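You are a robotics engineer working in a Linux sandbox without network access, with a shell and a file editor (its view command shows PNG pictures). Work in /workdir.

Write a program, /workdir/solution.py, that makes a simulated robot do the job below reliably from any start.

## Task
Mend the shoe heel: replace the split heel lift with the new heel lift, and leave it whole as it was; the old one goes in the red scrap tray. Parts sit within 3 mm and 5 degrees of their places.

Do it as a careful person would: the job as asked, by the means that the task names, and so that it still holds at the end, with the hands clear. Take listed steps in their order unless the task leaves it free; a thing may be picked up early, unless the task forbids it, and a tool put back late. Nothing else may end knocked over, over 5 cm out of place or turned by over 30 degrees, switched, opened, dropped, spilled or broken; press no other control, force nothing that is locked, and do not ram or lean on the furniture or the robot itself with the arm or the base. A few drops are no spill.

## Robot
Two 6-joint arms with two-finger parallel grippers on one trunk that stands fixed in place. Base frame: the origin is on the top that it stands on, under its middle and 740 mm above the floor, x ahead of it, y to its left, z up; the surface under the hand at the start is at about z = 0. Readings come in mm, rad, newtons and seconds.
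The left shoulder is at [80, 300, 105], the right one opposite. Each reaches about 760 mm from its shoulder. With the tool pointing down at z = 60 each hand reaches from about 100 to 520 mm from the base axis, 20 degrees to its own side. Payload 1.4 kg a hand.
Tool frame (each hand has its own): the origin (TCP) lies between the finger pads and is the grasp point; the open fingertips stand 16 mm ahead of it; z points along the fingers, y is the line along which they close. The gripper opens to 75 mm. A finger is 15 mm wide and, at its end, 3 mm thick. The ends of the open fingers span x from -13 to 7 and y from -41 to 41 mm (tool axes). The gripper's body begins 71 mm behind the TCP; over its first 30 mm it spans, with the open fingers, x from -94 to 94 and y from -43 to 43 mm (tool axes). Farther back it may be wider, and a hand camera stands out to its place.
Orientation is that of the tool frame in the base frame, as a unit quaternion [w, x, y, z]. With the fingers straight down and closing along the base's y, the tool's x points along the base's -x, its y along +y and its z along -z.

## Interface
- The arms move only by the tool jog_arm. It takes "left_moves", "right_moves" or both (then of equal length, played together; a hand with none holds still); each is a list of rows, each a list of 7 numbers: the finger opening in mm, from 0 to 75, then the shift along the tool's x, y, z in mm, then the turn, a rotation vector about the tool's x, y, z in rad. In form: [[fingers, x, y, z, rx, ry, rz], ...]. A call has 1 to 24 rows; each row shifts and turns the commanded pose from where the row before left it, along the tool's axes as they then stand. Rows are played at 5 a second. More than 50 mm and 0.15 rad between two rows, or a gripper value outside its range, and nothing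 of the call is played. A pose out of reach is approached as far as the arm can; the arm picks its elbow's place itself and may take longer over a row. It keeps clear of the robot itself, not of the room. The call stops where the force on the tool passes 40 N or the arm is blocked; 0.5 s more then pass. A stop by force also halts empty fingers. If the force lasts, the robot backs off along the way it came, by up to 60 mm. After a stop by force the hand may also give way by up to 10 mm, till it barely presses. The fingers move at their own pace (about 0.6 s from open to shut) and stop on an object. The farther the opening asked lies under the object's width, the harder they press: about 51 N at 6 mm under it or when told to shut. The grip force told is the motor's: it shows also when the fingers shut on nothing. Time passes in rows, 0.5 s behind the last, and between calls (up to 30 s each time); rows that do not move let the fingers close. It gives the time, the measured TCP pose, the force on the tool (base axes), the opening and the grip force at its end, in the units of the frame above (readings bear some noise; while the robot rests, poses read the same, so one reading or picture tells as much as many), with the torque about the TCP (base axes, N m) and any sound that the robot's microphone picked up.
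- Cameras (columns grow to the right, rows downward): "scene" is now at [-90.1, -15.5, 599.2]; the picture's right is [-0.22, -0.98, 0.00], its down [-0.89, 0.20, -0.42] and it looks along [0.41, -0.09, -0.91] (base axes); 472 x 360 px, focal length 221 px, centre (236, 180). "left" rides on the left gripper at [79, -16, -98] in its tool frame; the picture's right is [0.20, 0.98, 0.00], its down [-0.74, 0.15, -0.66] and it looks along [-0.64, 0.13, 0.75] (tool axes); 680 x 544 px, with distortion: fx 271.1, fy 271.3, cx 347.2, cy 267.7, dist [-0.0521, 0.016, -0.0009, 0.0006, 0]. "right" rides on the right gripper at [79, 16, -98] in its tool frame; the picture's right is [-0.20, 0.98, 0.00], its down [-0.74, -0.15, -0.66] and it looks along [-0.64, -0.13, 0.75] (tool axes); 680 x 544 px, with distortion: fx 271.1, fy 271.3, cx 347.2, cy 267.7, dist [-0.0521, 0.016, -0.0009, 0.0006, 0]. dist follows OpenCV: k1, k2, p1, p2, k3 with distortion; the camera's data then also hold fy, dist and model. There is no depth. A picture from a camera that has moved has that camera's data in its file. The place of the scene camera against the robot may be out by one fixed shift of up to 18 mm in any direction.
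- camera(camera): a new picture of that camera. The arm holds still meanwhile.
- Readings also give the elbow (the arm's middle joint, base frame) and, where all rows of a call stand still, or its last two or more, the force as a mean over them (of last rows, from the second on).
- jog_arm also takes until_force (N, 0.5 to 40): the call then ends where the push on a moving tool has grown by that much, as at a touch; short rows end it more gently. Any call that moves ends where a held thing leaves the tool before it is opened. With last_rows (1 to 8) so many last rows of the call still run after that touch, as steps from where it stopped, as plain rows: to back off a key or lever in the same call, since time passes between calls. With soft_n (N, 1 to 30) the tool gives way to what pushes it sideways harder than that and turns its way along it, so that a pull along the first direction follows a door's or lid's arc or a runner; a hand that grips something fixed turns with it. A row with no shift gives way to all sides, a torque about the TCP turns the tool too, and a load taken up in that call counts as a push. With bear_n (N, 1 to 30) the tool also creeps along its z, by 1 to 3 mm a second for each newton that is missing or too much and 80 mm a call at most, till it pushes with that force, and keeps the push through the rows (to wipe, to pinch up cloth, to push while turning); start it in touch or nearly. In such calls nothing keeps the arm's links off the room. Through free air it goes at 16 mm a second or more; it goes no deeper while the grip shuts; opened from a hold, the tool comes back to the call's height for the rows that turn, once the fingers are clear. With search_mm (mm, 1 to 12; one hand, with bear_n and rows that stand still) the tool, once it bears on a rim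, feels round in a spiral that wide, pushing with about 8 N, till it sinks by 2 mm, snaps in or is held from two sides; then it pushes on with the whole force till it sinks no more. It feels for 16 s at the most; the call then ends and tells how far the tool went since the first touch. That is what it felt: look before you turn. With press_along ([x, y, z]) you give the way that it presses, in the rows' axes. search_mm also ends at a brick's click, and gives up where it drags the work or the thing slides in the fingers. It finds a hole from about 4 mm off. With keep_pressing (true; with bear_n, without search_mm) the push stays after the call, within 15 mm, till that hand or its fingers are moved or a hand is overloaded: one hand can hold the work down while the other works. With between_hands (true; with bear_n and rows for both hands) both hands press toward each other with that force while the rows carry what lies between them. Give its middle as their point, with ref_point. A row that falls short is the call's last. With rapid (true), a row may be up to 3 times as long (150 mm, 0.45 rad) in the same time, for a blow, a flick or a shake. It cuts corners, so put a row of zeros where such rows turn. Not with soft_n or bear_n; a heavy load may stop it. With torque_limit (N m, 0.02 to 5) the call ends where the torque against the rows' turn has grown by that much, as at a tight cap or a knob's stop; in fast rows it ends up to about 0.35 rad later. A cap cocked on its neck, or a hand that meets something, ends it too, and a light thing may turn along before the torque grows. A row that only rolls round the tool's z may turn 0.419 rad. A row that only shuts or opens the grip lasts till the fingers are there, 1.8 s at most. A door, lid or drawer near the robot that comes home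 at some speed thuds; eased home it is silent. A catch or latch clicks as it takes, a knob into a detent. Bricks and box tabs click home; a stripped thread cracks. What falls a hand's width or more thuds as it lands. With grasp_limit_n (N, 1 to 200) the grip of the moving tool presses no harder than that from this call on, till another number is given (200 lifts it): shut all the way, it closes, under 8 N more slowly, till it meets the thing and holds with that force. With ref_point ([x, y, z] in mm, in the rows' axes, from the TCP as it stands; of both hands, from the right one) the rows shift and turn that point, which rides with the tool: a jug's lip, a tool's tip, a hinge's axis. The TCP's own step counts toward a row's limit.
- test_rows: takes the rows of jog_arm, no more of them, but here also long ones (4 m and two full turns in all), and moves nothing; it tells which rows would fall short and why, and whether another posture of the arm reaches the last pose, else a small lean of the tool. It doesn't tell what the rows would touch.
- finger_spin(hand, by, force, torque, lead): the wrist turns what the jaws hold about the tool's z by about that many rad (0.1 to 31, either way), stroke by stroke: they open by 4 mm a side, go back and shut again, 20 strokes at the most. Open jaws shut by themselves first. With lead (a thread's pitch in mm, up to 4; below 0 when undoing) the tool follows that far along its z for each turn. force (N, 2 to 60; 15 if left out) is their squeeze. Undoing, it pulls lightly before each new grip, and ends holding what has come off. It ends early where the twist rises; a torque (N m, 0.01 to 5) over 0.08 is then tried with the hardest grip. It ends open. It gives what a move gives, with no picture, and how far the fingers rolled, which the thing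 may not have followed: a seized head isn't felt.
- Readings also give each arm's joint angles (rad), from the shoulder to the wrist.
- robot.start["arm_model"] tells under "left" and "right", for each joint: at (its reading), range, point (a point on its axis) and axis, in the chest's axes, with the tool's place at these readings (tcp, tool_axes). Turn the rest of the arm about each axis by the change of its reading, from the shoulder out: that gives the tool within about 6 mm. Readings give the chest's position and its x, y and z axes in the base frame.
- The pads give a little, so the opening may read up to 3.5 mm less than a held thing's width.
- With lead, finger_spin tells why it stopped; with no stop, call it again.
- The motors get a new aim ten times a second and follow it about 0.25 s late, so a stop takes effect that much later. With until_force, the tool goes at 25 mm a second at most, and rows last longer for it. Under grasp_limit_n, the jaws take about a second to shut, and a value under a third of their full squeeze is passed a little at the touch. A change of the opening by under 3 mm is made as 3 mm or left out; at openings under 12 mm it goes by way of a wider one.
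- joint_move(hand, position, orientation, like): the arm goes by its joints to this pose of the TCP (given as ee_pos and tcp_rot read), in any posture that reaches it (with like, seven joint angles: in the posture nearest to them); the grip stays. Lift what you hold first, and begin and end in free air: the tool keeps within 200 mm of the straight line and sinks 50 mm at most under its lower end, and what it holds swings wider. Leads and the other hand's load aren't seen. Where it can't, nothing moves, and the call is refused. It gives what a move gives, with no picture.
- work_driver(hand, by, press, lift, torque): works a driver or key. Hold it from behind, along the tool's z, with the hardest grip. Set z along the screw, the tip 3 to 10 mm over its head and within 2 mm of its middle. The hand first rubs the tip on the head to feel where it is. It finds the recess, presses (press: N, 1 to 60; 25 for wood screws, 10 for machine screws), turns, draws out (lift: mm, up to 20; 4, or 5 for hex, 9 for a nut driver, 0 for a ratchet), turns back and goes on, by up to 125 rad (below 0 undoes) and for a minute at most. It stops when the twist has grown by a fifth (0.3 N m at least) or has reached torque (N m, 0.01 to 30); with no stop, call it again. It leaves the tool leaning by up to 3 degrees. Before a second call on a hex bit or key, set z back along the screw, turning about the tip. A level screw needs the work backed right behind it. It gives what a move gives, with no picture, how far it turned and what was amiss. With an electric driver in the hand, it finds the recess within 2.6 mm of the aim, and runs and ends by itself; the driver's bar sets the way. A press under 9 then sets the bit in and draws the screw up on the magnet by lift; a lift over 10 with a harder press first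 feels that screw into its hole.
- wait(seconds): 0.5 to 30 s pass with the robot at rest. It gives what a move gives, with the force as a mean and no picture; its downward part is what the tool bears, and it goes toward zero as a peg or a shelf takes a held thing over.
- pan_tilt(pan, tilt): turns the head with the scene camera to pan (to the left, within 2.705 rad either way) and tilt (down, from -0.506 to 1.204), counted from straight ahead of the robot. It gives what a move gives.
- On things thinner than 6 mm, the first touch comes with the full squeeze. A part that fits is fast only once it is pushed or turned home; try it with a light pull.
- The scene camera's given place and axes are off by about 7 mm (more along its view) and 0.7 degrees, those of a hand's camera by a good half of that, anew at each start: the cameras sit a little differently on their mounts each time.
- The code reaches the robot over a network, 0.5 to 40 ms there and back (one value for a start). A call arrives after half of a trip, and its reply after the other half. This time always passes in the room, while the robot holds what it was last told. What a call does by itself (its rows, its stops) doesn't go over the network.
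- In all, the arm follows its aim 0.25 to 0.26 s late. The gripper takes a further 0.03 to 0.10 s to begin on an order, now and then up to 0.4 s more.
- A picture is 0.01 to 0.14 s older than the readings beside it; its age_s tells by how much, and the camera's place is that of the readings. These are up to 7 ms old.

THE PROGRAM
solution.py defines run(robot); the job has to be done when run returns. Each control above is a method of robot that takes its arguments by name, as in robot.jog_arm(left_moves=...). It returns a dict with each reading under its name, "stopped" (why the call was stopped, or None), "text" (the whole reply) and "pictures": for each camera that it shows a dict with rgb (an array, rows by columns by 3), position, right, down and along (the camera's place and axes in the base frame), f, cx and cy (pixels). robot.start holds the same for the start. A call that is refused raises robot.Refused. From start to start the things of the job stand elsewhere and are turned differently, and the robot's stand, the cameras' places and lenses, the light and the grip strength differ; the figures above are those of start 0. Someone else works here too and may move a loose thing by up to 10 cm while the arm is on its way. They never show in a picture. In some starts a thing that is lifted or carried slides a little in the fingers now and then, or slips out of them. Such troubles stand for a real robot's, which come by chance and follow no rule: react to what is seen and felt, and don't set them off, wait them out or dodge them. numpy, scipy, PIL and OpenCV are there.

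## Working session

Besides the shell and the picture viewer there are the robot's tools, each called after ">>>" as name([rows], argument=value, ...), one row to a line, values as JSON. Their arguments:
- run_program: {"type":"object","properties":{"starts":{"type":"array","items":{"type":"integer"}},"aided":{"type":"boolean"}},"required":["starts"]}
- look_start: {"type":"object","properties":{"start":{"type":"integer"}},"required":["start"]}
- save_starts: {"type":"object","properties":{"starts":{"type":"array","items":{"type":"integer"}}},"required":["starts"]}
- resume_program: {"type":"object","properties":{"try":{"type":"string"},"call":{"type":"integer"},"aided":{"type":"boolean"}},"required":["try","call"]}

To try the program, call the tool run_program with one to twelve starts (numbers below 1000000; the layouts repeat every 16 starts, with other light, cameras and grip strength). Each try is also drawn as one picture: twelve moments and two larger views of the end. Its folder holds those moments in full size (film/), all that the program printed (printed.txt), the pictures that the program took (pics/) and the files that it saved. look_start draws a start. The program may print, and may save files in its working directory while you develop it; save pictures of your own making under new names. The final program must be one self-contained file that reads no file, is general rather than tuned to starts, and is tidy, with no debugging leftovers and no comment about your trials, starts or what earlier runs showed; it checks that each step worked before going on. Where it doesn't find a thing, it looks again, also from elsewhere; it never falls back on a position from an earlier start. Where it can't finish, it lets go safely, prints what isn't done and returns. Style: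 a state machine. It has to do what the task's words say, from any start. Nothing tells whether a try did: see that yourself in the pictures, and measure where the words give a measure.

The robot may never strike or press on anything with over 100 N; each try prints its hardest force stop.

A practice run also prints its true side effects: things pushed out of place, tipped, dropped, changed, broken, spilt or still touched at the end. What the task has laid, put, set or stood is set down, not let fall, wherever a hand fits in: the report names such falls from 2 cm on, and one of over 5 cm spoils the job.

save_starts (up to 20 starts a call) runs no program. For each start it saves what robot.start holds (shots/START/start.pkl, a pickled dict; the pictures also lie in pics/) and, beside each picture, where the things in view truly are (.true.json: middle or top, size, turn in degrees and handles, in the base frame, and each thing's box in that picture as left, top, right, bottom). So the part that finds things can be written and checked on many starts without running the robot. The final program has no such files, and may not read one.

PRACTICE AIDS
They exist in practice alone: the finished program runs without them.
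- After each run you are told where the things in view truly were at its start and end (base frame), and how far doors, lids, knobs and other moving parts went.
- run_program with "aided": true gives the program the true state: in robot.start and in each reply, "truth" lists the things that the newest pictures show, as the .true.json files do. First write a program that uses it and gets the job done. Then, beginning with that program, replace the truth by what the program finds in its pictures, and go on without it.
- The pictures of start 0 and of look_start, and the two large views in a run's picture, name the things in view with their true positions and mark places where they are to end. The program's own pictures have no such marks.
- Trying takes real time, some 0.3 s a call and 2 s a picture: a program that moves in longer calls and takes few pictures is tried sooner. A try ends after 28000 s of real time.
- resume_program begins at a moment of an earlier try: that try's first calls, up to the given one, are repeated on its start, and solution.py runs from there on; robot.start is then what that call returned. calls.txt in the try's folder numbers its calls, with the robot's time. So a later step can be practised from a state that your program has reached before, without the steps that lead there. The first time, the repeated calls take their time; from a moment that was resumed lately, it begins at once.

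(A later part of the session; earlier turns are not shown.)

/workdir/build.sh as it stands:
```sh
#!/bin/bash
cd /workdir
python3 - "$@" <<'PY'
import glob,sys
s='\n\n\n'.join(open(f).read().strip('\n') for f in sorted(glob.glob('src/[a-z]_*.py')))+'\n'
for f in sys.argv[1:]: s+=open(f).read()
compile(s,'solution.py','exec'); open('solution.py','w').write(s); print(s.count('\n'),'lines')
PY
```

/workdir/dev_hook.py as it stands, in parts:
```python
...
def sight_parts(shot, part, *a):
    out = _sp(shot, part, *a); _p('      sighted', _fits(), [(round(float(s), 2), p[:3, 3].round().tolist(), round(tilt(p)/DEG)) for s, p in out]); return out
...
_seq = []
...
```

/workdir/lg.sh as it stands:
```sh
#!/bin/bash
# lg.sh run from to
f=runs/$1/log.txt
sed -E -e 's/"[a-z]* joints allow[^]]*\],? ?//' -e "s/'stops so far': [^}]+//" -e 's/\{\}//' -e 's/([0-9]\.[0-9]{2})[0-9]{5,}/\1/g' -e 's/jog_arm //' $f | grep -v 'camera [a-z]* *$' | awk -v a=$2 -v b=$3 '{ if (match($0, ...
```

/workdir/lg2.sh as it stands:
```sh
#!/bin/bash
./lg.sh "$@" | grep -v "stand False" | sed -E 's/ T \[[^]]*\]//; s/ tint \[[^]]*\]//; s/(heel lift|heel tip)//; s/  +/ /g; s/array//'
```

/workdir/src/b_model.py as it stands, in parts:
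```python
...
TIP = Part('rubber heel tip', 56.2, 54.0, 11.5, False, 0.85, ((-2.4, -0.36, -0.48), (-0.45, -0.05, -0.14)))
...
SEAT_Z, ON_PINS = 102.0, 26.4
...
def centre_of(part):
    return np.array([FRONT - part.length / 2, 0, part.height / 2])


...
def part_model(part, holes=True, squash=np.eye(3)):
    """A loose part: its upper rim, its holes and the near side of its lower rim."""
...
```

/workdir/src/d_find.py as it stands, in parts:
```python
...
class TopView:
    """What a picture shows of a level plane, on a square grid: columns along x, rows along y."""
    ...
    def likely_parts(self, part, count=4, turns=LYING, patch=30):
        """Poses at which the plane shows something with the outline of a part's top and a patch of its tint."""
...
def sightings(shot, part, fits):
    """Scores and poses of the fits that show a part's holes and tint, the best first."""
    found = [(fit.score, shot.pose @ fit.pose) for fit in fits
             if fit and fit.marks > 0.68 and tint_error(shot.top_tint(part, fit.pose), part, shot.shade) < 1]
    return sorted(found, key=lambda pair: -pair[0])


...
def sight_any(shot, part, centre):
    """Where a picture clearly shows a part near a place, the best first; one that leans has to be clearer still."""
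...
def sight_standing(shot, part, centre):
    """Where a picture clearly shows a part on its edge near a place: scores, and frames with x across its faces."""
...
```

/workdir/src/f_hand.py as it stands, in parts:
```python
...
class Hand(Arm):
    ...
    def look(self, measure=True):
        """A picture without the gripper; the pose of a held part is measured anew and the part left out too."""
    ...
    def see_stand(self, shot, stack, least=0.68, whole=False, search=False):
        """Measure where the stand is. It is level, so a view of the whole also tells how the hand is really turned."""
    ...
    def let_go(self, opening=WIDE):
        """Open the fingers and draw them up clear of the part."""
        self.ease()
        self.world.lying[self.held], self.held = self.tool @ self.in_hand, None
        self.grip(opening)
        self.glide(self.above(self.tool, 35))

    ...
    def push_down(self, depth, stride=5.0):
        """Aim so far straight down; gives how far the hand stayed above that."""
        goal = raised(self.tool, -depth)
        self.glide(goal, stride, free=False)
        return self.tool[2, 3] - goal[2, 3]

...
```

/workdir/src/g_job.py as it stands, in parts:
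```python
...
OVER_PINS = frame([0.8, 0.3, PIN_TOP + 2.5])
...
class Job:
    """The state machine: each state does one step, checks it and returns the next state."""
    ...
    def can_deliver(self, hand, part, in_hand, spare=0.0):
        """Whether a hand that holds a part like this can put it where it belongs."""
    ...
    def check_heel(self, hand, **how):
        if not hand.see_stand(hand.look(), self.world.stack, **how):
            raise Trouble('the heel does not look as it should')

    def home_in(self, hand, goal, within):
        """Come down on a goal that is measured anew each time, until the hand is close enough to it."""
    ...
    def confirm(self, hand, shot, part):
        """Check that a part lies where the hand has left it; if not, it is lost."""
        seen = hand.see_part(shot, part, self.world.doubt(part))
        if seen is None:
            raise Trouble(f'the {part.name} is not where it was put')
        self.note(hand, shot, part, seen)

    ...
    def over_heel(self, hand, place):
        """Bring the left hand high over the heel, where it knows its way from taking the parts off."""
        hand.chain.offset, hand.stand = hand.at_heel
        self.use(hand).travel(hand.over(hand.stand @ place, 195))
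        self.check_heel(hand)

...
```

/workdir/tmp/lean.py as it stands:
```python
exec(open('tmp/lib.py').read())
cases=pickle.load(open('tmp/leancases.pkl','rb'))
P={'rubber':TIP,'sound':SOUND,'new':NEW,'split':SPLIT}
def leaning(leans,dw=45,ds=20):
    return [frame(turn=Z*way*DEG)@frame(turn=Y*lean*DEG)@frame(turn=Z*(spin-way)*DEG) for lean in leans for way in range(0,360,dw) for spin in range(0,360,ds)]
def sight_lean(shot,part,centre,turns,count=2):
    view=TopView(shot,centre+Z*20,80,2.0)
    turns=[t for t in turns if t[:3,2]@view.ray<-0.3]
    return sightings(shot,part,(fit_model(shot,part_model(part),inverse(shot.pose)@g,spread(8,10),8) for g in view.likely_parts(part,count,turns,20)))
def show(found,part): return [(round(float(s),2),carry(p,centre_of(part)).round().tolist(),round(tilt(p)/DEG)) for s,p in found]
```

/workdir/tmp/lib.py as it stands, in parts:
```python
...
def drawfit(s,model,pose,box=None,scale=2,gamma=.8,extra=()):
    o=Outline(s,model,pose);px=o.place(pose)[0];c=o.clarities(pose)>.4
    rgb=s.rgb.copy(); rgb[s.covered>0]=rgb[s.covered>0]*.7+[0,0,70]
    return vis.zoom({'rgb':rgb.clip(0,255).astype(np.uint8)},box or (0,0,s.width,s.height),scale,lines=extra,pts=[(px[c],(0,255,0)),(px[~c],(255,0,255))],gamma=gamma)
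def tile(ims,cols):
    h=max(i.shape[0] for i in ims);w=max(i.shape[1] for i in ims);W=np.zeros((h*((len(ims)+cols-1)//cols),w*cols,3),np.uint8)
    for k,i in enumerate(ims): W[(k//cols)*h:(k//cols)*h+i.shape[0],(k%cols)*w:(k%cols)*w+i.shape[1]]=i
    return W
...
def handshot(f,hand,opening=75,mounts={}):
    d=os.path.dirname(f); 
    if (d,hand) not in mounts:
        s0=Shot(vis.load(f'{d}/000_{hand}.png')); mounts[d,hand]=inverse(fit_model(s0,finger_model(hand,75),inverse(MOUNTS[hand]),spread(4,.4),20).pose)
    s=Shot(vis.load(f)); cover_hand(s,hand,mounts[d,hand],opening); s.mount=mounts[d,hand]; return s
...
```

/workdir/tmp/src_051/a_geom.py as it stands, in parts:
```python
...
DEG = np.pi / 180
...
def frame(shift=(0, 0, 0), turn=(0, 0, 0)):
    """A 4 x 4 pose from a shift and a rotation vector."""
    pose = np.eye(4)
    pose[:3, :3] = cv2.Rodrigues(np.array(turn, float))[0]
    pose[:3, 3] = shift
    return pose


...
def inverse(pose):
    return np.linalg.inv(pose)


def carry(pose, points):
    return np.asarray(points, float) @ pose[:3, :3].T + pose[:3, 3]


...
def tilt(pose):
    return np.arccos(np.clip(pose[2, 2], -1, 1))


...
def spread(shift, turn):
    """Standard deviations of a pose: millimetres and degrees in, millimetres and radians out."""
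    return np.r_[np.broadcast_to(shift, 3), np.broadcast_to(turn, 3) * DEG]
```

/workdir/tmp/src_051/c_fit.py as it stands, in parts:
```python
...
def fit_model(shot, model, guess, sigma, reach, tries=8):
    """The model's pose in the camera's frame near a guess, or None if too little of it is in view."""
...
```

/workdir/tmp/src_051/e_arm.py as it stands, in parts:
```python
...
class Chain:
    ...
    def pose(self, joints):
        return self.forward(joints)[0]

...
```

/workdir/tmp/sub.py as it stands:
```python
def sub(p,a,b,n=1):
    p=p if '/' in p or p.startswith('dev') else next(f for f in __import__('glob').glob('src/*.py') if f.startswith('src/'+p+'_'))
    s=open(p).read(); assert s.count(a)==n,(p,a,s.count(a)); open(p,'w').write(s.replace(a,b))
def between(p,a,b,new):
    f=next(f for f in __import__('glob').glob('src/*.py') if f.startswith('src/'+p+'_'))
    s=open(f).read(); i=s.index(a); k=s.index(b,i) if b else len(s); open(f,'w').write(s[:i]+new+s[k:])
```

```bash
cd /workdir && cat > tmp/t.py <<'EOF'
exec(open('tmp/lib.py').read())
run='052_start209'
stand=frame([250,171,SEAT_Z],Z*-90*DEG)@frame([1.7,0,0])
ims=[]
for n in (238,241,243):
    s=handshot(f'runs/{run}/pics/{n}_left.png','left'); s.shade=1.0
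    for place in (carry(stand,[0,0,29]),carry(stand,[0,0,24])):
        view = TopView(s, place + Z * 18, 80, 2.0)
        turns = [turn for turn in LEANING if turn[:3, 2] @ view.ray < -0.3]
        gs=view.likely_parts(TIP,2,turns,20)+TopView(s,place+Z*11.5,170,2.).likely_parts(TIP)
        for g in gs:
            out=[]
            for tries in (8,24):
                ft=fit_model(s,part_model(TIP),inverse(s.pose)@g,spread(8,10),8,tries)
                if ft: p=s.pose@ft.pose; out.append((round(ft.score,2),p[:3,3].round(),round(tilt(p)/DEG)))
            print(n,place[2],g[:3,3].round(),round(tilt(g)/DEG),out)
            if ft and ft.score>.84 and len(ims)<6 and place[2]>130: ims.append(drawfit(s,part_model(TIP),ft.pose,(200,60,480,320),2,.6))
cv2.imwrite('tmp/m.png',tile(ims,3)[...,::-1])
EOF
python3 - < tmp/t.py
```

```text
238 131.0 [239. 181. 138.] 15 [(np.float64(0.83), array([240., 182., 138.]), 12), (np.float64(0.83), array([240., 182., 138.]), 12)]
238 131.0 [239. 254. 140.] 35 [(np.float64(0.64), array([234., 250., 143.]), 32), (np.float64(0.62), array([234., 247., 144.]), 32)]
238 131.0 [244. 175. 131.] 0 [(np.float64(0.83), array([243., 178., 131.]), 6), (np.float64(0.9), array([245., 172., 124.]), 28)]
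238 131.0 [ 98. 117. 131.] 0 [(np.float64(0.84), array([ 90., 111., 133.]), 11), (np.float64(0.84), array([ 90., 111., 133.]), 11)]
238 131.0 [420.  79. 131.] 0 [(np.float64(0.69), array([421.,  74., 143.]), 7), (np.float64(0.69), array([421.,  74., 143.]), 7)]
238 131.0 [390.  67. 131.] 0 [(np.float64(0.87), array([382.,  60., 133.]), 8), (np.float64(0.87), array([382.,  60., 133.]), 8)]
238 126.0 [239. 181. 135.] 35 [(np.float64(0.89), array([244., 171., 123.]), 34), (np.float64(0.89), array([244., 171., 123.]), 34)]
238 126.0 [261. 233. 135.] 35 [(np.float64(0.31), array([260., 232., 136.]), 33), (np.float64(0.31), array([260., 232., 136.]), 33)]
238 126.0 [244. 171. 126.] 0 [(np.float64(0.89), array([244., 171., 128.]), 14), (np.float64(0.89), array([244., 171., 128.]), 14)]
238 126.0 [100. 117. 126.] 0 [(np.float64(0.68), array([ 95., 115., 125.]), 6), (np.float64(0.83), array([ 92., 112., 133.]), 12)]
238 126.0 [116. 139. 126.] 0 [(np.float64(0.6), array([118., 136., 126.]), 4), (np.float64(0.63), array([112., 133., 122.]), 3)]
241 131.0 [240. 175. 138.] 15 [(np.float64(0.79), array([242., 172., 135.]), 10), (np.float64(0.95), array([255., 166., 123.]), 14)]
241 131.0 [184. 222. 140.] 35 [(np.float64(0.39), array([186., 220., 138.]), 44), (np.float64(0.46), array([187., 220., 144.]), 51)]
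241 131.0 [244. 173. 131.] 0 [(np.float64(0.86), array([239., 174., 135.]), 1), (np.float64(0.86), array([239., 174., 135.]), 1)]
241 131.0 [404.  43. 131.] 0 [(np.float64(0.75), array([394.,  36., 125.]), 9), (np.float64(0.75), array([394.,  36., 125.]), 9)]
241 131.0 [322. 337. 131.] 0 [(np.float64(0.39), array([325., 335., 127.]), 8), (np.float64(0.39), array([325., 335., 127.]), 8)]
241 131.0 [374.  33. 131.] 0 [(np.float64(0.76), array([371.,  29., 132.]), 2), (np.float64(0.76), array([371.,  29., 131.]), 3)]
241 126.0 [245. 171. 133.] 15 [(np.float64(0.96), array([255., 166., 123.]), 14), (np.float64(0.95), array([255., 166., 123.]), 14)]
241 126.0 [186. 222. 135.] 35 [(np.float64(0.43), array([188., 215., 134.]), 37), (np.float64(0.52), array([191., 219., 139.]), 50)]
241 126.0 [248. 169. 126.] 0 [(np.float64(0.81), array([244., 172., 132.]), 7), (np.float64(0.96), array([255., 166., 123.]), 14)]
241 126.0 [412.  37. 126.] 0 [(np.float64(0.75), array([402.,  31., 121.]), 9), (np.float64(0.75), array([402.,  31., 121.]), 9)]
243 131.0 [240. 173. 138.] 15 [(np.float64(0.85), array([241., 172., 134.]), 9), (np.float64(0.95), array([253., 165., 123.]), 14)]
243 131.0 [184. 218. 140.] 35 [(np.float64(0.43), array([188., 210., 137.]), 38), (np.float64(0.54), array([185., 210., 152.]), 59)]
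243 131.0 [244. 171. 131.] 0 [(np.float64(0.86), array([242., 172., 130.]), 5), (np.float64(0.86), array([242., 172., 130.]), 5)]
243 131.0 [398.  37. 131.] 0 [(np.float64(0.75), array([398.,  27., 139.]), 10), (np.float64(0.67), array([394.,  27., 139.]), 7)]
243 131.0 [322. 333. 131.] 0 [(np.float64(0.39), array([321., 329., 126.]), 8), (np.float64(0.39), array([321., 329., 126.]), 8)]
243 126.0 [244. 171. 133.] 15 [(np.float64(0.86), array([242., 171., 133.]), 9), (np.float64(0.95), array([254., 164., 123.]), 14)]
243 126.0 [186. 216. 135.] 35 [(np.float64(0.43), array([188., 212., 134.]), 39), (np.float64(0.42), array([191., 211., 140.]), 42)]
243 126.0 [246. 167. 126.] 0 [(np.float64(0.81), array([250., 166., 125.]), 6), (np.float64(0.95), array([254., 164., 123.]), 14)]
243 126.0 [410.  31. 126.] 0 [(np.float64(0.74), array([400.,  27., 120.]), 10), (np.float64(0.74), array([400.,  27., 120.]), 10)]
243 126.0 [328. 335. 126.] 0 [(np.float64(0.52), array([314., 332., 123.]), 11), (np.float64(0.53), array([321., 329., 124.]), 18)]
243 126.0 [382.  15. 126.] 0 [(np.float64(0.77), array([379.,   8., 127.]), 3), (np.float64(0.77), array([379.,   8., 127.]), 3)]
```

View /workdir/tmp/m.png

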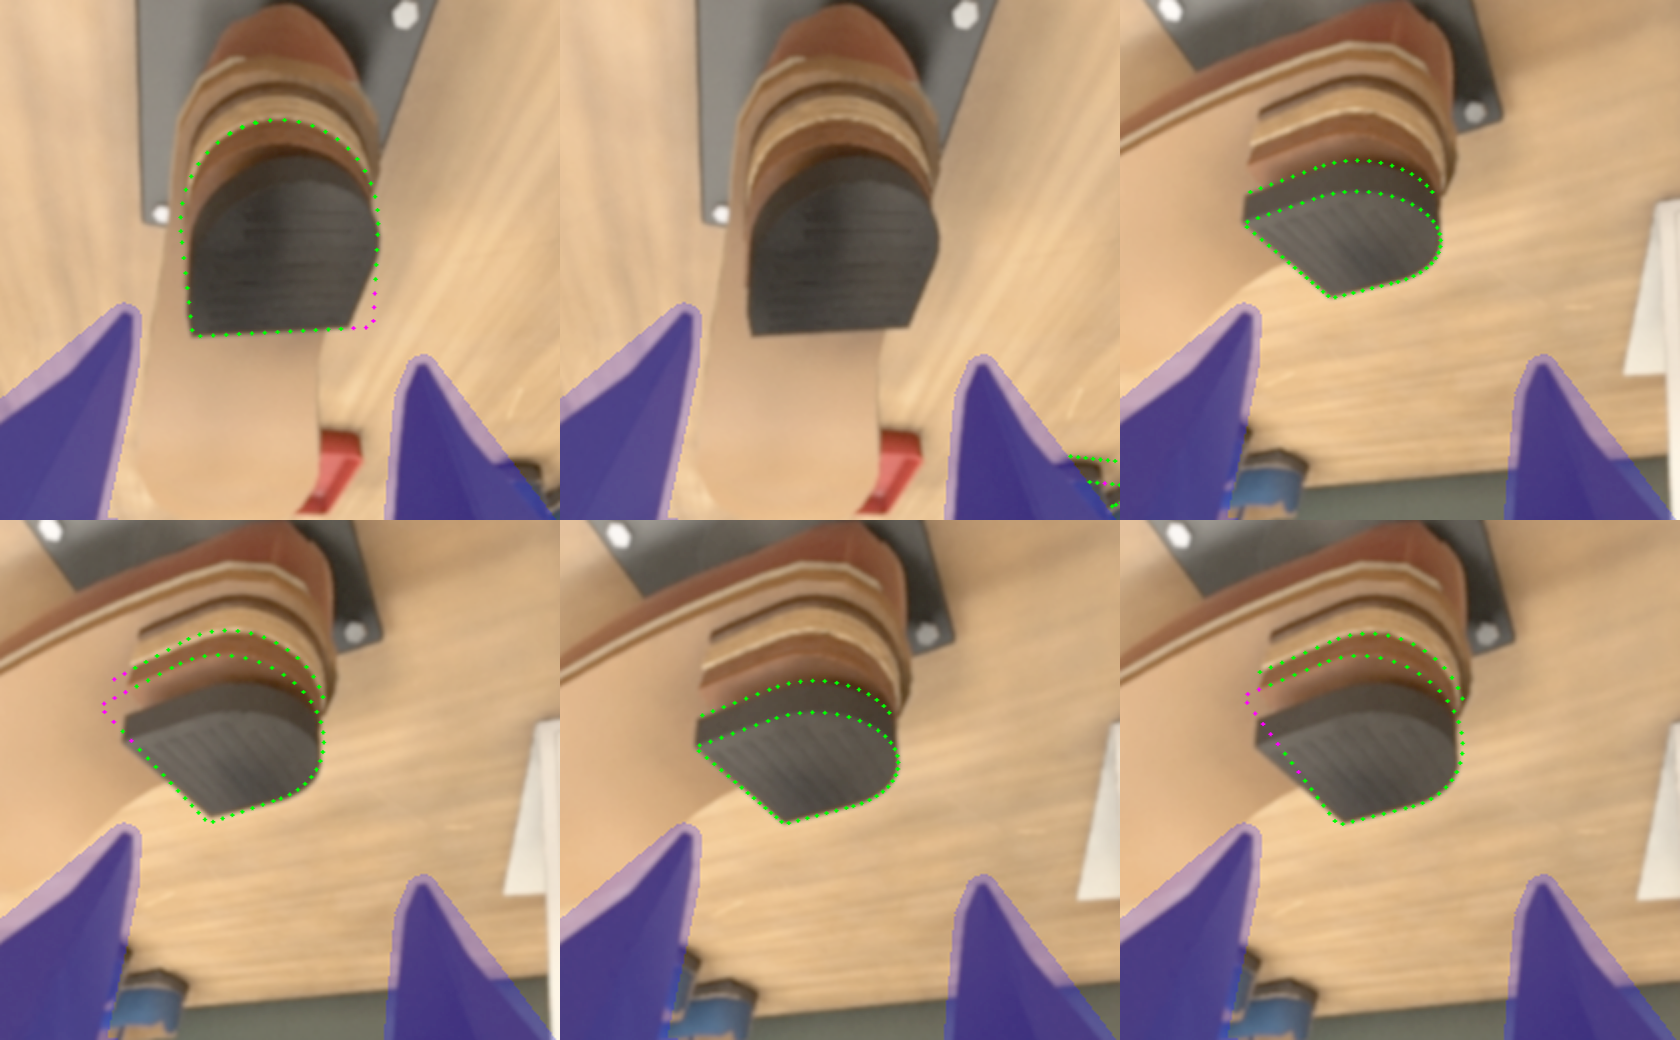

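```bash
cd /workdir && cat > tmp/t.py <<'EOF'
exec(open('tmp/lean.py').read())
_f=fit_model
TR=[8]
def fit_model(shot,model,guess,sigma,reach,tries=None): return _f(shot,model,guess,sigma,reach,TR[0] if tries is None else tries)
import collections
seen=set(); res=collections.Counter(); tm=collections.Counter()
for run,n,f,hand,pn,place,tr in cases:
    part=P[pn]; place=np.array(place)
    key=(run,pn,tuple((place/25).round()))
    if key in seen: continue
    seen.add(key)
    TR[0]=8; s=handshot(f,hand); s.shade=1.0
    near=np.linalg.norm(place[:2]-tr[:2])<60 and abs(place[2]-tr[2])<30 and not 50<tr[4]<130
    o=[]
    for t in (8,24):
        TR[0]=t; t0=time.time(); found=sight_any(s,part,place); tm[t]+=time.time()-t0
        d=[np.linalg.norm(carry(p,centre_of(part))[:2]-tr[:2]) for p in found]
        hit=any(x<35 for x in d); fp=[p for p,x in zip(found,d) if x>=35]
        fpc=[p for p in fp if np.linalg.norm((p[:3,3]-place)[:2])<45]
        res[t,'near']+=near; res[t,'hit']+=near and hit; res[t,'fp']+=len(fp)>0; res[t,'fp centred']+=len(fpc)>0
        o.append((hit,[(p[:3,3].round().tolist(),round(tilt(p)/DEG)) for p in fpc]))
    if o[0][0]!=o[1][0] or o[0][1] or o[1][1] or (near and not o[1][0]): print(run,n,pn,place,tr,o)
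print(sorted(res.items()),{k:v/len(seen) for k,v in tm.items()})
EOF
python3 - < tmp/t.py
```

```text
048_start164 105 split [ 83.  155.5  -1.6] [88.0, 159.0, 6.0, -44.0, 0.0] [(False, []), (False, [])]
050_start170 87 split [247.4  69.2 126.4] [250.0, 71.0, 108.0, -88.0, 0.0] [(False, []), (False, [])]
050_start172 157 new [216.1 -31.3 128.3] [478.0, -106.0, 6.0, -175.0, 180.0] [(False, []), (False, [([197.0, 2.0, 104.0], 9)])]
050_start172 159 new [216.1 -31.3 103.3] [478.0, -106.0, 6.0, -175.0, 180.0] [(False, [([200.0, -4.0, 95.0], 4)]), (False, [([198.0, -1.0, 99.0], 7)])]
050_start175 35 rubber [296.4 442.    0. ] [314.0, 393.0, 19.0, 24.0, 30.0] [(False, []), (False, [])]
050_start175 44 rubber [302.9 396.4   3.5] [314.0, 393.0, 19.0, 24.0, 30.0] [(False, []), (False, [])]
050_start175 50 rubber [296.4 352.    0. ] [314.0, 393.0, 19.0, 24.0, 30.0] [(False, []), (False, [])]
050_start175 84 rubber [266.8 375.2   0. ] [314.0, 393.0, 19.0, 24.0, 30.0] [(False, []), (False, [])]
051_start176 235 rubber [359.7 307.9   0. ] [352.0, 341.0, 22.0, 1.0, 39.0] [(False, []), (False, [])]
051_start176 247 rubber [359.7 397.9   0. ] [352.0, 341.0, 22.0, 1.0, 39.0] [(False, []), (False, [])]
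051_start176 491 rubber [ 344.9 -621.1    0. ] [352.0, 341.0, 22.0, 1.0, 39.0] [(False, [([342.0, -634.0, -2.0], 6)]), (False, [([342.0, -634.0, -2.0], 6)])]
051_start178 86 split [258.6  76.8 126.6] [250.0, 71.0, 108.0, -90.0, 0.0] [(False, []), (False, [])]
051_start181 118 new [191.9  92.3   0. ] [222.0, 101.0, 6.0, -45.0, 0.0] [(False, [([223.0, 63.0, 10.0], 6), ([223.0, 63.0, 10.0], 7)]), (False, [([223.0, 63.0, 10.0], 6), ([223.0, 63.0, 10.0], 6)])]
051_start181 141 new [103.7 575.5   0. ] [125.0, 573.0, 6.0, 119.0, 0.0] [(False, [([104.0, 619.0, 1.0], 7), ([104.0, 619.0, 1.0], 7)]), (False, [([104.0, 619.0, 1.0], 7), ([104.0, 619.0, 1.0], 7)])]
[((8, 'fp'), 9), ((8, 'fp centred'), 4), ((8, 'hit'), np.int64(85)), ((8, 'near'), np.int64(96)), ((24, 'fp'), 13), ((24, 'fp centred'), 5), ((24, 'hit'), np.int64(85)), ((24, 'near'), np.int64(96))] {8: 0.6418937846044799, 24: 0.8127971126805598}
```

```bash
cd /workdir && cat > tmp/t.py <<'EOF'
exec(open('tmp/sub.py').read())
between('d','def sight_any(','def sight_standing(','''def sight_any(shot, part, centre):
    """Where a picture clearly shows a part near a place, the best first; one that leans has to be clearer still."""
    view, model = TopView(shot, centre + Z * 18, 80, 2.0), part_model(part)
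    turns = [turn for turn in LEANING if turn[:3, 2] @ view.ray < -0.3]
    leaning = sightings(shot, part, (fit_model(shot, model, inverse(shot.pose) @ guess, spread(8, 10), 8, 24)
                                     for guess in (view.likely_parts(part, 2, turns, 20) if turns else [])))
    found = sight_parts(shot, part, centre, 170) + [(score - 0.05, pose) for score, pose in leaning]
    return [pose for score, pose in sorted(found, key=lambda pair: -pair[0]) if score >= part.clarity]


''')
EOF
python3 - < tmp/t.py
cat > tmp/miss_hook.py <<'EOF'

_put0 = Job.put_on; _missed = set(); _over0 = OVER_PINS
def _put1(self):
    global OVER_PINS, ON_PINS
    hand = self.left; part = hand.held
    if part in _missed or not self.can_deliver(hand, part, hand.in_hand): return _put0(self)
    _missed.add(part)
    rng = np.random.default_rng(int(np.asarray(self.robot.start['pictures']['scene']['rgb'], np.int64).sum()) + len(_missed))
    a, r = rng.uniform(0, 6.28), rng.uniform(3, 6)
    def goal():
        self.check_heel(hand)
        return hand.stand @ frame([r * np.cos(a), r * np.sin(a), 0], Z * 0) @ _over0 @ inverse(hand.in_hand)
    self.over_heel(hand, inverse(hand.in_hand))
    self.home_in(hand, goal, [2.0, 2.0, 1.8])
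    hand.push_down(8, 1.5)
    hand.let_go()
    t = self.robot.r.camera(camera='left').get('truth', []); self.robot.n += 1
    _seq.append('[MISS %s]' % [(np.round(x['centre']).tolist(), round(x['yaw']), x.get('tilt')) for x in t if x['name'] == part.name and 'centre' in x][:1])
    shot = hand.look()
    hand.see_stand(shot, self.world.stack + [part])
    self.confirm(hand, shot, part)
    return self.choose
_put1.__name__ = 'put_on'
Job.put_on = _put1
EOF
./build.sh dev_hook.py tmp/miss_hook.py
```

```text
1901 lines
```

>>> run_program(starts=[209,181,182,183,184,185], aided=true)

```text
start 209: the program ran to its end; ended at 376 s after 217 calls; force stops 0; side effects: none; picture: runs/054_start209/film.png
truly, at the start (base frame, mm): new heel lift middle [216.0, 308.0, 6.0], turned 168.0 degrees; sound heel lift middle [250.0, 171.0, 120.0], turned -90.0 degrees; rubber heel tip middle [250.0, 170.0, 132.0], turned -90.0 degrees; split heel lift middle [250.0, 171.0, 108.0], turned -90.0 degrees; red scrap tray top [320.0, -200.0, 4.0], turned -90.0 degrees; red scrap tray middle [320.0, -200.0, 15.0], turned -90.0 degrees; mended loafer middle [578.0, -287.0, 44.0], turned -82.0 degrees; lift board middle [310.0, 400.0, 8.0], turned -90.0 degrees; narrow heel lift middle [312.0, 450.0, 22.0], turned 0.0 degrees; leaflet middle [520.0, 474.0, 133.0], turned -100.0 degrees; mended loafer middle [682.0, -273.0, 44.0], turned -82.0 degrees
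truly, at the end (base frame, mm): new heel lift middle [124.0, 177.0, 6.0], turned 24.0 degrees; sound heel lift middle [87.0, 588.0, 6.0], turned 83.0 degrees; split heel lift middle [327.0, -203.0, 10.0], turned -161.0 degrees; red scrap tray top [320.0, -200.0, 4.0], turned -90.0 degrees; narrow heel lift middle [312.0, 450.0, 22.0], turned 0.0 degrees; lift board middle [310.0, 400.0, 8.0], turned -90.0 degrees
put_on: the new heel lift is not where it was put
pick_up: the left hand stopped: out of reach
pick_up: the left hand stopped: out of reach
pick_up: the left hand stopped: out of reach
pick_up: the left hand stopped: out of reach
pick_up: the left hand stopped: out of reach
Not done: put the new heel lift on; put the sound heel lift on; put the rubber heel tip on; press the tip home; check the mended heel.
survey:rubber#0 take_off:rubber#10 park:rubber#22 take_off:sound#32 park:sound#44 take_off:split#54 scrap:split#76 pick_up:new#92 park:new#104 pick_up:new#115 [MISS [([166.0, 197.0, 11.0], 25, 10)]] recover:new#140 search:new#143 pick_up:new#151! recover:new#158 pick_up:new#161! recover:new#168 pick_up:new#171! recover:new#177 pick_up:new#180 draw_out:new#183 pick_up:new#194! recover:new#199 pick_up:new#202! recover:new#209 recover:new#212

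start 181: the program ran to its end; ended at 485 s after 311 calls; force stops 0; side effects: none; picture: runs/054_start181/film.png
truly, at the start (base frame, mm): new heel lift middle [246.0, 182.0, 16.0], turned 16.0 degrees; sound heel lift middle [150.0, 21.0, 120.0], turned -90.0 degrees; rubber heel tip middle [150.0, 20.0, 132.0], turned -90.0 degrees; split heel lift middle [150.0, 21.0, 108.0], turned -90.0 degrees; red scrap tray top [220.0, -350.0, 4.0], turned -90.0 degrees; narrow heel lift middle [196.0, 294.0, 22.0], turned 6.0 degrees; lift board middle [199.0, 245.0, 8.0], turned -84.0 degrees; leaflet middle [475.0, 347.0, 133.0], turned -96.0 degrees; mended loafer middle [478.0, -437.0, 44.0], turned -82.0 degrees; red scrap tray middle [220.0, -350.0, 15.0], turned -90.0 degrees; mended loafer middle [582.0, -423.0, 44.0], turned -82.0 degrees
truly, at the end (base frame, mm): new heel lift middle [150.0, 21.0, 108.0], turned -90.0 degrees; sound heel lift middle [151.0, 20.0, 120.0], turned -90.0 degrees; rubber heel tip middle [150.0, 20.0, 132.0], turned -90.0 degrees; split heel lift middle [215.0, -355.0, 10.0], turned -157.0 degrees; red scrap tray top [220.0, -350.0, 4.0], turned -90.0 degrees; red scrap tray middle [220.0, -350.0, 15.0], turned -90.0 degrees; narrow heel lift middle [196.0, 294.0, 22.0], turned 6.0 degrees; lift board middle [199.0, 245.0, 8.0], turned -84.0 degrees
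put_on: the new heel lift is not where it was put
put_on: the sound heel lift is not where it was put
The heel is mended and the split lift lies in the tray.
survey:rubber#0 take_off:rubber#10 park:rubber#24 take_off:sound#35 park:sound#48 take_off:split#59 scrap:split#75 pick_up:new#91 [MISS [([26.0, 102.0, 6.0], 33, 180)]] recover:new#116 search:new#119 pick_up:new#127 park:new#145 pick_up:new#159 put_on:new#173 pick_up:sound#190 [MISS [([161.0, 35.0, 128.0], 11, 25)]] recover:sound#215 search:sound#218 pick_up:sound#220 put_on:sound#231 pick_up:rubber#245 [MISS [([154.0, 15.0, 137.0], -89, 12)]] pick_up:rubber#270 put_on:rubber#281 press_home:#294 finish:#307

start 182: the program ran to its end; ended at 367 s after 236 calls; force stops 0; side effects: none; picture: runs/054_start182/film.png
truly, at the start (base frame, mm): new heel lift middle [371.0, 175.0, 10.0], turned 174.0 degrees; sound heel lift middle [200.0, 21.0, 120.0], turned -90.0 degrees; rubber heel tip middle [200.0, 20.0, 132.0], turned -90.0 degrees; split heel lift middle [200.0, 21.0, 108.0], turned -90.0 degrees; red scrap tray top [270.0, -350.0, 4.0], turned -90.0 degrees; red scrap tray middle [270.0, -350.0, 15.0], turned -90.0 degrees; narrow heel lift middle [252.0, 200.0, 22.0], turned 36.0 degrees; leaflet middle [569.0, 178.0, 133.0], turned -82.0 degrees; lift board middle [281.0, 159.0, 8.0], turned -54.0 degrees; mended loafer middle [528.0, -437.0, 44.0], turned -82.0 degrees; mended loafer middle [632.0, -423.0, 44.0], turned -82.0 degrees
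truly, at the end (base frame, mm): new heel lift middle [200.0, 21.0, 108.0], turned -89.0 degrees; sound heel lift middle [199.0, 20.0, 120.0], turned -90.0 degrees; rubber heel tip middle [200.0, 20.0, 132.0], turned -90.0 degrees; split heel lift middle [267.0, -352.0, 10.0], turned 165.0 degrees; red scrap tray top [270.0, -350.0, 4.0], turned -90.0 degrees; red scrap tray middle [270.0, -350.0, 15.0], turned -90.0 degrees
The heel is mended and the split lift lies in the tray.
survey:rubber#0 take_off:rubber#10 park:rubber#26 take_off:sound#36 park:sound#48 take_off:split#58 scrap:split#75 pick_up:new#89 park:new#104 pick_up:new#115 [MISS [([201.0, 21.0, 108.0], -90, 0)]] pick_up:new#141 pick_up:sound#143 [MISS [([200.0, 20.0, 120.0], -91, 0)]] pick_up:rubber#168 [MISS [([194.0, 17.0, 136.0], -91, 12)]] pick_up:rubber#191 put_on:rubber#202 press_home:#217 finish:#232

start 183: the program ran to its end; ended at 416 s after 282 calls; force stops 0; side effects: none; picture: runs/054_start183/film.png
truly, at the start (base frame, mm): new heel lift middle [261.0, 258.0, 6.0], turned -68.0 degrees; sound heel lift middle [200.0, 71.0, 120.0], turned -90.0 degrees; rubber heel tip middle [200.0, 70.0, 132.0], turned -90.0 degrees; split heel lift middle [200.0, 71.0, 108.0], turned -90.0 degrees; red scrap tray top [270.0, -300.0, 4.0], turned -90.0 degrees; leaflet middle [541.0, 242.0, 133.0], turned -87.0 degrees; red scrap tray middle [270.0, -300.0, 15.0], turned -90.0 degrees; mended loafer middle [528.0, -387.0, 44.0], turned -82.0 degrees; narrow heel lift middle [239.0, 384.0, 22.0], turned -33.0 degrees; lift board middle [211.0, 343.0, 8.0], turned -123.0 degrees; mended loafer middle [632.0, -373.0, 44.0], turned -82.0 degrees
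truly, at the end (base frame, mm): new heel lift middle [200.0, 71.0, 108.0], turned -90.0 degrees; sound heel lift middle [200.0, 70.0, 120.0], turned -90.0 degrees; rubber heel tip middle [200.0, 70.0, 132.0], turned -90.0 degrees; split heel lift middle [262.0, -302.0, 10.0], turned 177.0 degrees; red scrap tray top [270.0, -300.0, 4.0], turned -90.0 degrees; narrow heel lift middle [239.0, 384.0, 22.0], turned -33.0 degrees; lift board middle [211.0, 343.0, 8.0], turned -123.0 degrees; red scrap tray middle [270.0, -300.0, 15.0], turned -90.0 degrees
park: the rubber heel tip slipped out of the fingers
put_on: the new heel lift is not where it was put
The heel is mended and the split lift lies in the tray.
survey:rubber#0 take_off:rubber#10 park:rubber#25! recover:rubber#27 search:rubber#30 take_off:sound#32 park:sound#43 take_off:split#53 scrap:split#73 pick_up:new#86 [MISS [([72.0, 121.0, 6.0], -64, 180)]] recover:new#111 search:new#114 pick_up:new#122 put_on:new#133 pick_up:sound#151 [MISS [([199.0, 68.0, 138.0], -90, 0)]] pick_up:sound#177 put_on:sound#188 pick_up:rubber#208 [MISS [([194.0, 73.0, 137.0], -90, 12)]] pick_up:rubber#234 put_on:rubber#247 press_home:#265 finish:#278

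start 184: the program ran to its end; ended at 645 s after 413 calls; force stops 0; side effects: none; picture: runs/054_start184/film.png
truly, at the start (base frame, mm): new heel lift middle [171.0, 220.0, 12.0], turned 117.0 degrees; sound heel lift middle [250.0, 171.0, 120.0], turned -90.0 degrees; rubber heel tip middle [250.0, 170.0, 132.0], turned -90.0 degrees; split heel lift middle [250.0, 171.0, 108.0], turned -90.0 degrees; red scrap tray top [320.0, -200.0, 4.0], turned -90.0 degrees; leaflet middle [551.0, 323.0, 133.0], turned -109.0 degrees; red scrap tray middle [320.0, -200.0, 15.0], turned -90.0 degrees; lift board middle [310.0, 400.0, 8.0], turned -90.0 degrees; mended loafer middle [578.0, -287.0, 44.0], turned -82.0 degrees; narrow heel lift middle [312.0, 450.0, 22.0], turned 0.0 degrees; mended loafer middle [682.0, -273.0, 44.0], turned -82.0 degrees
truly, at the end (base frame, mm): new heel lift middle [250.0, 171.0, 108.0], turned -90.0 degrees; sound heel lift middle [250.0, 170.0, 120.0], turned -89.0 degrees; rubber heel tip middle [250.0, 170.0, 132.0], turned -90.0 degrees; split heel lift middle [327.0, -199.0, 10.0], turned -163.0 degrees; red scrap tray top [320.0, -200.0, 4.0], turned -90.0 degrees; narrow heel lift middle [312.0, 450.0, 22.0], turned 0.0 degrees; lift board middle [310.0, 400.0, 8.0], turned -90.0 degrees
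put_on: the new heel lift is not where it was put
put_on: the sound heel lift is not where it was put
put_on: the rubber heel tip missed the pins
The heel is mended and the split lift lies in the tray.
survey:rubber#0 take_off:rubber#10 park:rubber#22 take_off:sound#32 park:sound#44 take_off:split#54 scrap:split#80 pick_up:new#98 draw_out:new#101 pick_up:new#112 draw_out:new#114 pick_up:new#126 [MISS [([387.0, 281.0, 6.0], 19, 180)]] recover:new#152 search:new#155 pick_up:new#163 put_on:new#184 pick_up:sound#202 [MISS [([324.0, 203.0, 12.0], -149, 13)]] recover:sound#230 search:sound#233 pick_up:sound#242 park:sound#258 pick_up:sound#270 put_on:sound#281 pick_up:rubber#297 [MISS [([250.0, 176.0, 138.0], -89, 0)]] pick_up:rubber#323 park:rubber#336 pick_up:rubber#346 put_on:rubber#359! recover:rubber#378 put_on:rubber#380 press_home:#395 finish:#409

start 185: the program ran to its end; ended at 616 s after 401 calls; force stops 0; side effects: none; picture: runs/054_start185/film.png
truly, at the start (base frame, mm): new heel lift middle [215.0, 220.0, 6.0], turned -91.0 degrees; sound heel lift middle [250.0, 21.0, 120.0], turned -90.0 degrees; rubber heel tip middle [250.0, 20.0, 132.0], turned -90.0 degrees; split heel lift middle [250.0, 21.0, 108.0], turned -90.0 degrees; red scrap tray top [320.0, -350.0, 4.0], turned -90.0 degrees; narrow heel lift middle [312.0, 300.0, 22.0], turned 0.0 degrees; lift board middle [310.0, 250.0, 8.0], turned -90.0 degrees; red scrap tray middle [320.0, -350.0, 15.0], turned -90.0 degrees; leaflet middle [635.0, 338.0, 133.0], turned -87.0 degrees; mended loafer middle [578.0, -437.0, 44.0], turned -82.0 degrees; mended loafer middle [682.0, -423.0, 44.0], turned -82.0 degrees
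truly, at the end (base frame, mm): new heel lift middle [250.0, 21.0, 108.0], turned -90.0 degrees; sound heel lift middle [250.0, 21.0, 120.0], turned -89.0 degrees; rubber heel tip middle [250.0, 20.0, 132.0], turned -90.0 degrees; split heel lift middle [321.0, -352.0, 10.0], turned 168.0 degrees; red scrap tray top [320.0, -350.0, 4.0], turned -90.0 degrees; red scrap tray middle [320.0, -350.0, 15.0], turned -90.0 degrees
put_on: the new heel lift is not where it was put
put_on: the sound heel lift is not where it was put
put_on: the rubber heel tip missed the pins
put_on: the rubber heel tip missed the pins
put_on: the rubber heel tip missed the pins
put_on: the rubber heel tip missed the pins
The heel is mended and the split lift lies in the tray.
survey:rubber#0 take_off:rubber#10 park:rubber#24 take_off:sound#34 park:sound#48 take_off:split#58 scrap:split#75 pick_up:new#90 [MISS []] recover:new#120 search:new#123 pick_up:new#137 draw_out:new#139 pick_up:new#150 put_on:new#161 pick_up:sound#176 [MISS [([183.0, 16.0, 14.0], -110, 13)]] recover:sound#202 search:sound#205 pick_up:sound#213 draw_out:sound#215 pick_up:sound#226 put_on:sound#237 pick_up:rubber#252 [MISS [([256.0, 16.0, 136.0], -90, 12)]] pick_up:rubber#278 put_on:rubber#289! recover:rubber#301 put_on:rubber#303! recover:rubber#323 put_on:rubber#325! recover:rubber#343 put_on:rubber#345! recover:rubber#359 put_on:rubber#361 press_home:#384 finish:#397
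```

```bash
cd /workdir && ./lg2.sh 054_start209 140 212 | cut -c1-330 | head -90; grep -n "out of reach" runs/054_start209/log.txt | cut -c1-600 | head -5
```

```text
== recover new t=227.5 #140
 #141 228.5 joint_move left 0 [250.9, 164.8, 184.6] F [0.1, 0.0, -0.2] g 74.9 0.0 
 #142 229.7 left 3 [250.9, 164.8, 184.6] F [0.11, 0.11, 0.03] g 74.9 0.1 
 #143 230.8 left 3 [251.0, 164.6, 190.9] F [-1.29, 0.92, -1.8] g 74.9 0.0 
== search new t=230.8 #143
 #144 233.6 left 11 [243.8, 190.8, 206.3] F [0.93, -1.16, 1.92] g 74.9 0.1 
 stand True 0.86/135 [257.9 171.7 101.9] -88.9 off [ 0. -0.2 -0.5 -0.7 0.4 -0.1] 
 inspect new [256.8 169.8 127.8] left
 sighted 0.66/83 0.52/79 0.76/89 0.49/78 0.48/80 0.56/59 []
 #146 236.6 left 4 [242.9, 190.2, 180.7] F [0.87, -1.2, 1.37] g 74.9 0.1 
 stand True 0.88/142 [258. 170.7 102. ] -89.0 off [ 0. -0.2 -0.5 -0.7 0.5 -0.1] 
 inspect new [256.8 169.8 102.8] left
 sighted 0.85/88 0.42/78 0.89/88 0.55/85 0.41/80 0.47/74 []
 #148 240.6 left 9 [164.4, 178.7, 105.1] F [0.63, -0.66, 1.26] g 74.9 0.1 
 inspect new [256.1 163.7 0. ] left
 sighted 0.47/83 0.65/83 0.93/84 0.83/94 0.31/83 0.64/92 [(0.93, [177.0, 194.0, 9.0], 11), (0.83, [290.0, 319.0, 7.0], 7)]
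 #150 245.0 left 11 [163.2, 219.9, 142.4] F [-1.16, 0.48, -1.63] g 74.9 0.0 
 inspect new [176.8 194.3 9.3] left
 sighted 0.94/82 0.44/79 0.95/82 0.75/81 0.30/83 0.44/77 [(0.95, [175.0, 200.0, 7.0], 10), (0.75, [292.0, 330.0, 10.0], 5)]
 tracked new 4 [175.2 200.5 7.3]
== pick_up new t=245.0 #151
 #152 248.0 left 3 [161.4, 227.0, 141.9] F [0.77, -1.88, 1.33] g 74.9 0.0 
 stand True 0.84/103 [259.2 170.2 102.2] -89.3 off [ 0. -0.2 -0.3 -1.4 0.3 -0.1] 
 inspect new [175.2 200.5 7.3] left
 sighted 0.94/82 0.31/83 0.94/82 0.75/81 0.36/81 0.35/87 [(0.94, [177.0, 199.0, 6.0], 10), (0.75, [294.0, 328.0, 9.0], 5)]
 tracked new 1 [177.4 199. 6.4]
 grips left [(21.0, 11, 0, 30), (12.4, 11, 180, -20), (12.3, 10, 180, -10), (12.1, 8, 180, 5)]
 grips right [(1.2, 3, 0, 30)]
 #154 254.9 left 20 [169.0, 205.3, 69.8] F [1.1, 0.6, 0.97] g 74.9 0.0 
 part new 0.91/84 (([177.4, 192.2, 8. ]), 26, 11, [-0.18, -0.03, -0.01])
 #156 256.6 left 5 [169.0, 197.7, 41.2] F [0.74, -0.01, 1.11] g 74.9 0.0 
 part new 0.93/84 (([176.9, 192.7, 7.4]), 25, 11, [-0.40, -0.03, -0.05])
 #158 257.9 left 5 [169.2, 200.6, 26.0] F [-1.5, 0.0, 1.3] g 74.9 0.1 
 !! Trouble('the left hand stopped: out of reach') 
== recover new t=257.9 #158
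 #159 258.7 joint_move left 0 [169.2, 199.7, 26.1] F [1.1, 0.4, -0.7] g 74.9 0.0 
 #160 259.9 left 3 [169.2, 199.7, 26.2] F [0.28, 0.15, -0.11] g 74.9 0.1 
 #161 261.8 left 7 [169.8, 199.0, 71.2] F [0.85, 0.12, -1.45] g 74.9 0.0 
== pick_up new t=261.8 #161
 #162 266.4 left 19 [163.0, 221.6, 143.5] F [0.4, -0.68, 1.59] g 74.9 0.1 
 inspect new [176.9 192.7 7.4] left
 sighted 0.94/82 0.44/79 0.95/82 0.75/81 0.41/75 0.30/82 [(0.95, [177.0, 197.0, 6.0], 10), (0.75, [293.0, 326.0, 10.0], 5)]
 tracked new 1 [177.4 197.3 6.4]
 grips left [(16.6, 11, 0, 30), (12.6, 11, 180, -20), (12.5, 10, 180, -10), (12.3, 8, 180, 5)]
 grips right [(1.7, 3, 0, 30)]
 #164 272.9 left 19 [168.6, 203.4, 69.2] F [1.05, 0.66, 1.05] g 74.9 0.1 
 part new 0.91/83 (([176.6, 192.1, 7.7]), 26, 11, [-0.21, -0.02, -0.01])
 #166 274.6 left 5 [168.0, 198.7, 40.7] F [0.8, 0.15, 1.22] g 74.9 0.1 
 part new 0.94/84 (([176.6, 193.1, 7.3]), 25, 11, [-0.40, -0.03, -0.05])
 #168 275.9 left 5 [168.5, 200.0, 26.4] F [-0.9, -0.4, 0.3] g 74.9 0.0 
 !! Trouble('the left hand stopped: out of reach') 
== recover new t=275.9 #168
 #169 276.6 joint_move left 0 [168.4, 199.1, 26.5] F [0.5, 0.1, 0.0] g 74.9 0.2 
 #170 277.8 left 3 [168.4, 199.1, 26.6] F [0.23, 0.18, -0.29] g 74.9 0.1 
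 #171 279.8 left 7 [169.0, 198.6, 72.5] F [0.67, -0.07, -1.38] g 74.9 0.1 
== pick_up new t=279.8 #171
 #172 284.6 left 20 [162.0, 223.5, 144.8] F [0.24, -1.32, 1.42] g 74.9 0.0 
 stand True 0.84/116 [258.9 169.8 102. ] -89.3 off [ 0. -0.2 -0.3 -1.3 0.4 -0.1] 
 inspect new [176.6 193.1 7.3] left
 sighted 0.95/82 0.39/80 0.96/82 0.75/81 0.42/78 0.33/83 [(0.96, [177.0, 199.0, 6.0], 10), (0.75, [293.0, 328.0, 9.0], 5)]
 tracked new 1 [177.1 198.5 6.2]
 grips left [(12.2, 11, 180, -20), (12.2, 10, 180, -10), (12.0, 8, 180, 5), (11.4, 8, 180, 0)]
 grips right [(1.5, 3, 0, 30)]
 #174 292.0 left 24 [173.4, 208.9, 72.5] F [0.3, 0.0, 0.9] g 74.9 0.0 
 #175 292.9 left 2 [173.5, 205.1, 71.6] F [0.91, 0.07, 1.24] g 74.9 0.1 
 part new 0.96/82 (([176. , 193.8, 8.1]), 25, 10, [0.20, -0.09, -0.05])
 #177 294.1 left 5 [173.4, 203.5, 67.6] F [0.6, 0.5, 1.8] g 74.9 0.1 
 !! Trouble('the left hand stopped: out of reach') 
== recover new t=294.1 #177
 #178 294.8 joint_move left 0 [173.5, 203.8, 67.4] F [0.1, -0.3, 0.6] g 74.9 0.0 
 #179 295.9 left 3 [173.5, 203.8, 67.4] F [0.04, 0.12, -0.43] g 74.9 0.1 
 #180 297.9 left 7 [174.3, 203.7, 111.8] F [0.72, 0.25, -1.44] g 74.9 0.1 
== pick_up new t=297.9 #180
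 #181 303.6 left 24 [161.2, 221.8, 145.2] F [-0.4, -0.2, 1.5] g 74.9 0.1 
 #182 304.3 left 1 [161.4, 221.5, 145.1] F [-0.23, -0.79, 1.1] g 74.9 0.0 
 inspect new [176. 193.8 8.1] left
 sighted 0.93/82 0.41/79 0.94/82 0.74/81 0.44/79 0.33/83 [(0.94, [177.0, 199.0, 5.0], 10), (0.74, [287.0, 328.0, 14.0], 3)]
 tracked new 1 [176.8 198.9 5.5]
 grips left [(11.6, 11, 0, 30), (6.8, 10, 180, -20), (6.6, 9, 180, -10), (6.4, 7, 180, 5)]
 grips right [(2.0, 3, 0, 30)]
== draw_out new t=304.3 #183
 #184 307.8 left 4 [167.6, 216.4, 127.4] F [0.31, 0.44, 1.33] g 74.9 0.0 
 inspect new [172.9 198.1 17. ] left
 #186 312.4 left 3 [167.6, 216.2, 126.6] F [0.13, 0.39, 1.1] g 0.0 40.9 
 #187 316.0 left 15 [162.3, 201.1, 77.7] F [1.18, -1.01, 0.84] g 0.0 41.5 
 part new 0.95/77 (([177.3, 195.8, 6.6]), 26, 10, [0.07, -0.05, 0.00])
 #189 318.0 left 6 [163.5, 199.0, 39.1] F [-0.58, -0.05, 1.32] g 0.0 41.4 
 approach err [ 0.4 0.7 -0.2]
 #190 319.5 left 5 [163.2, 199.7, 33.6] F [-1.46, -0.41, 9.37] g 0.0 41.0 
 push (12,) 6.3 lag [ -4. 21. 34. -52. -2. -3.]
264:   !! Trouble('the left hand stopped: out of reach') 
285:   !! Trouble('the left hand stopped: out of reach') 
304:   !! Trouble('the left hand stopped: out of reach') 
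349:   !! Trouble('the left hand stopped: out of reach') 
369:   !! Trouble('the left hand stopped: out of reach') 
```

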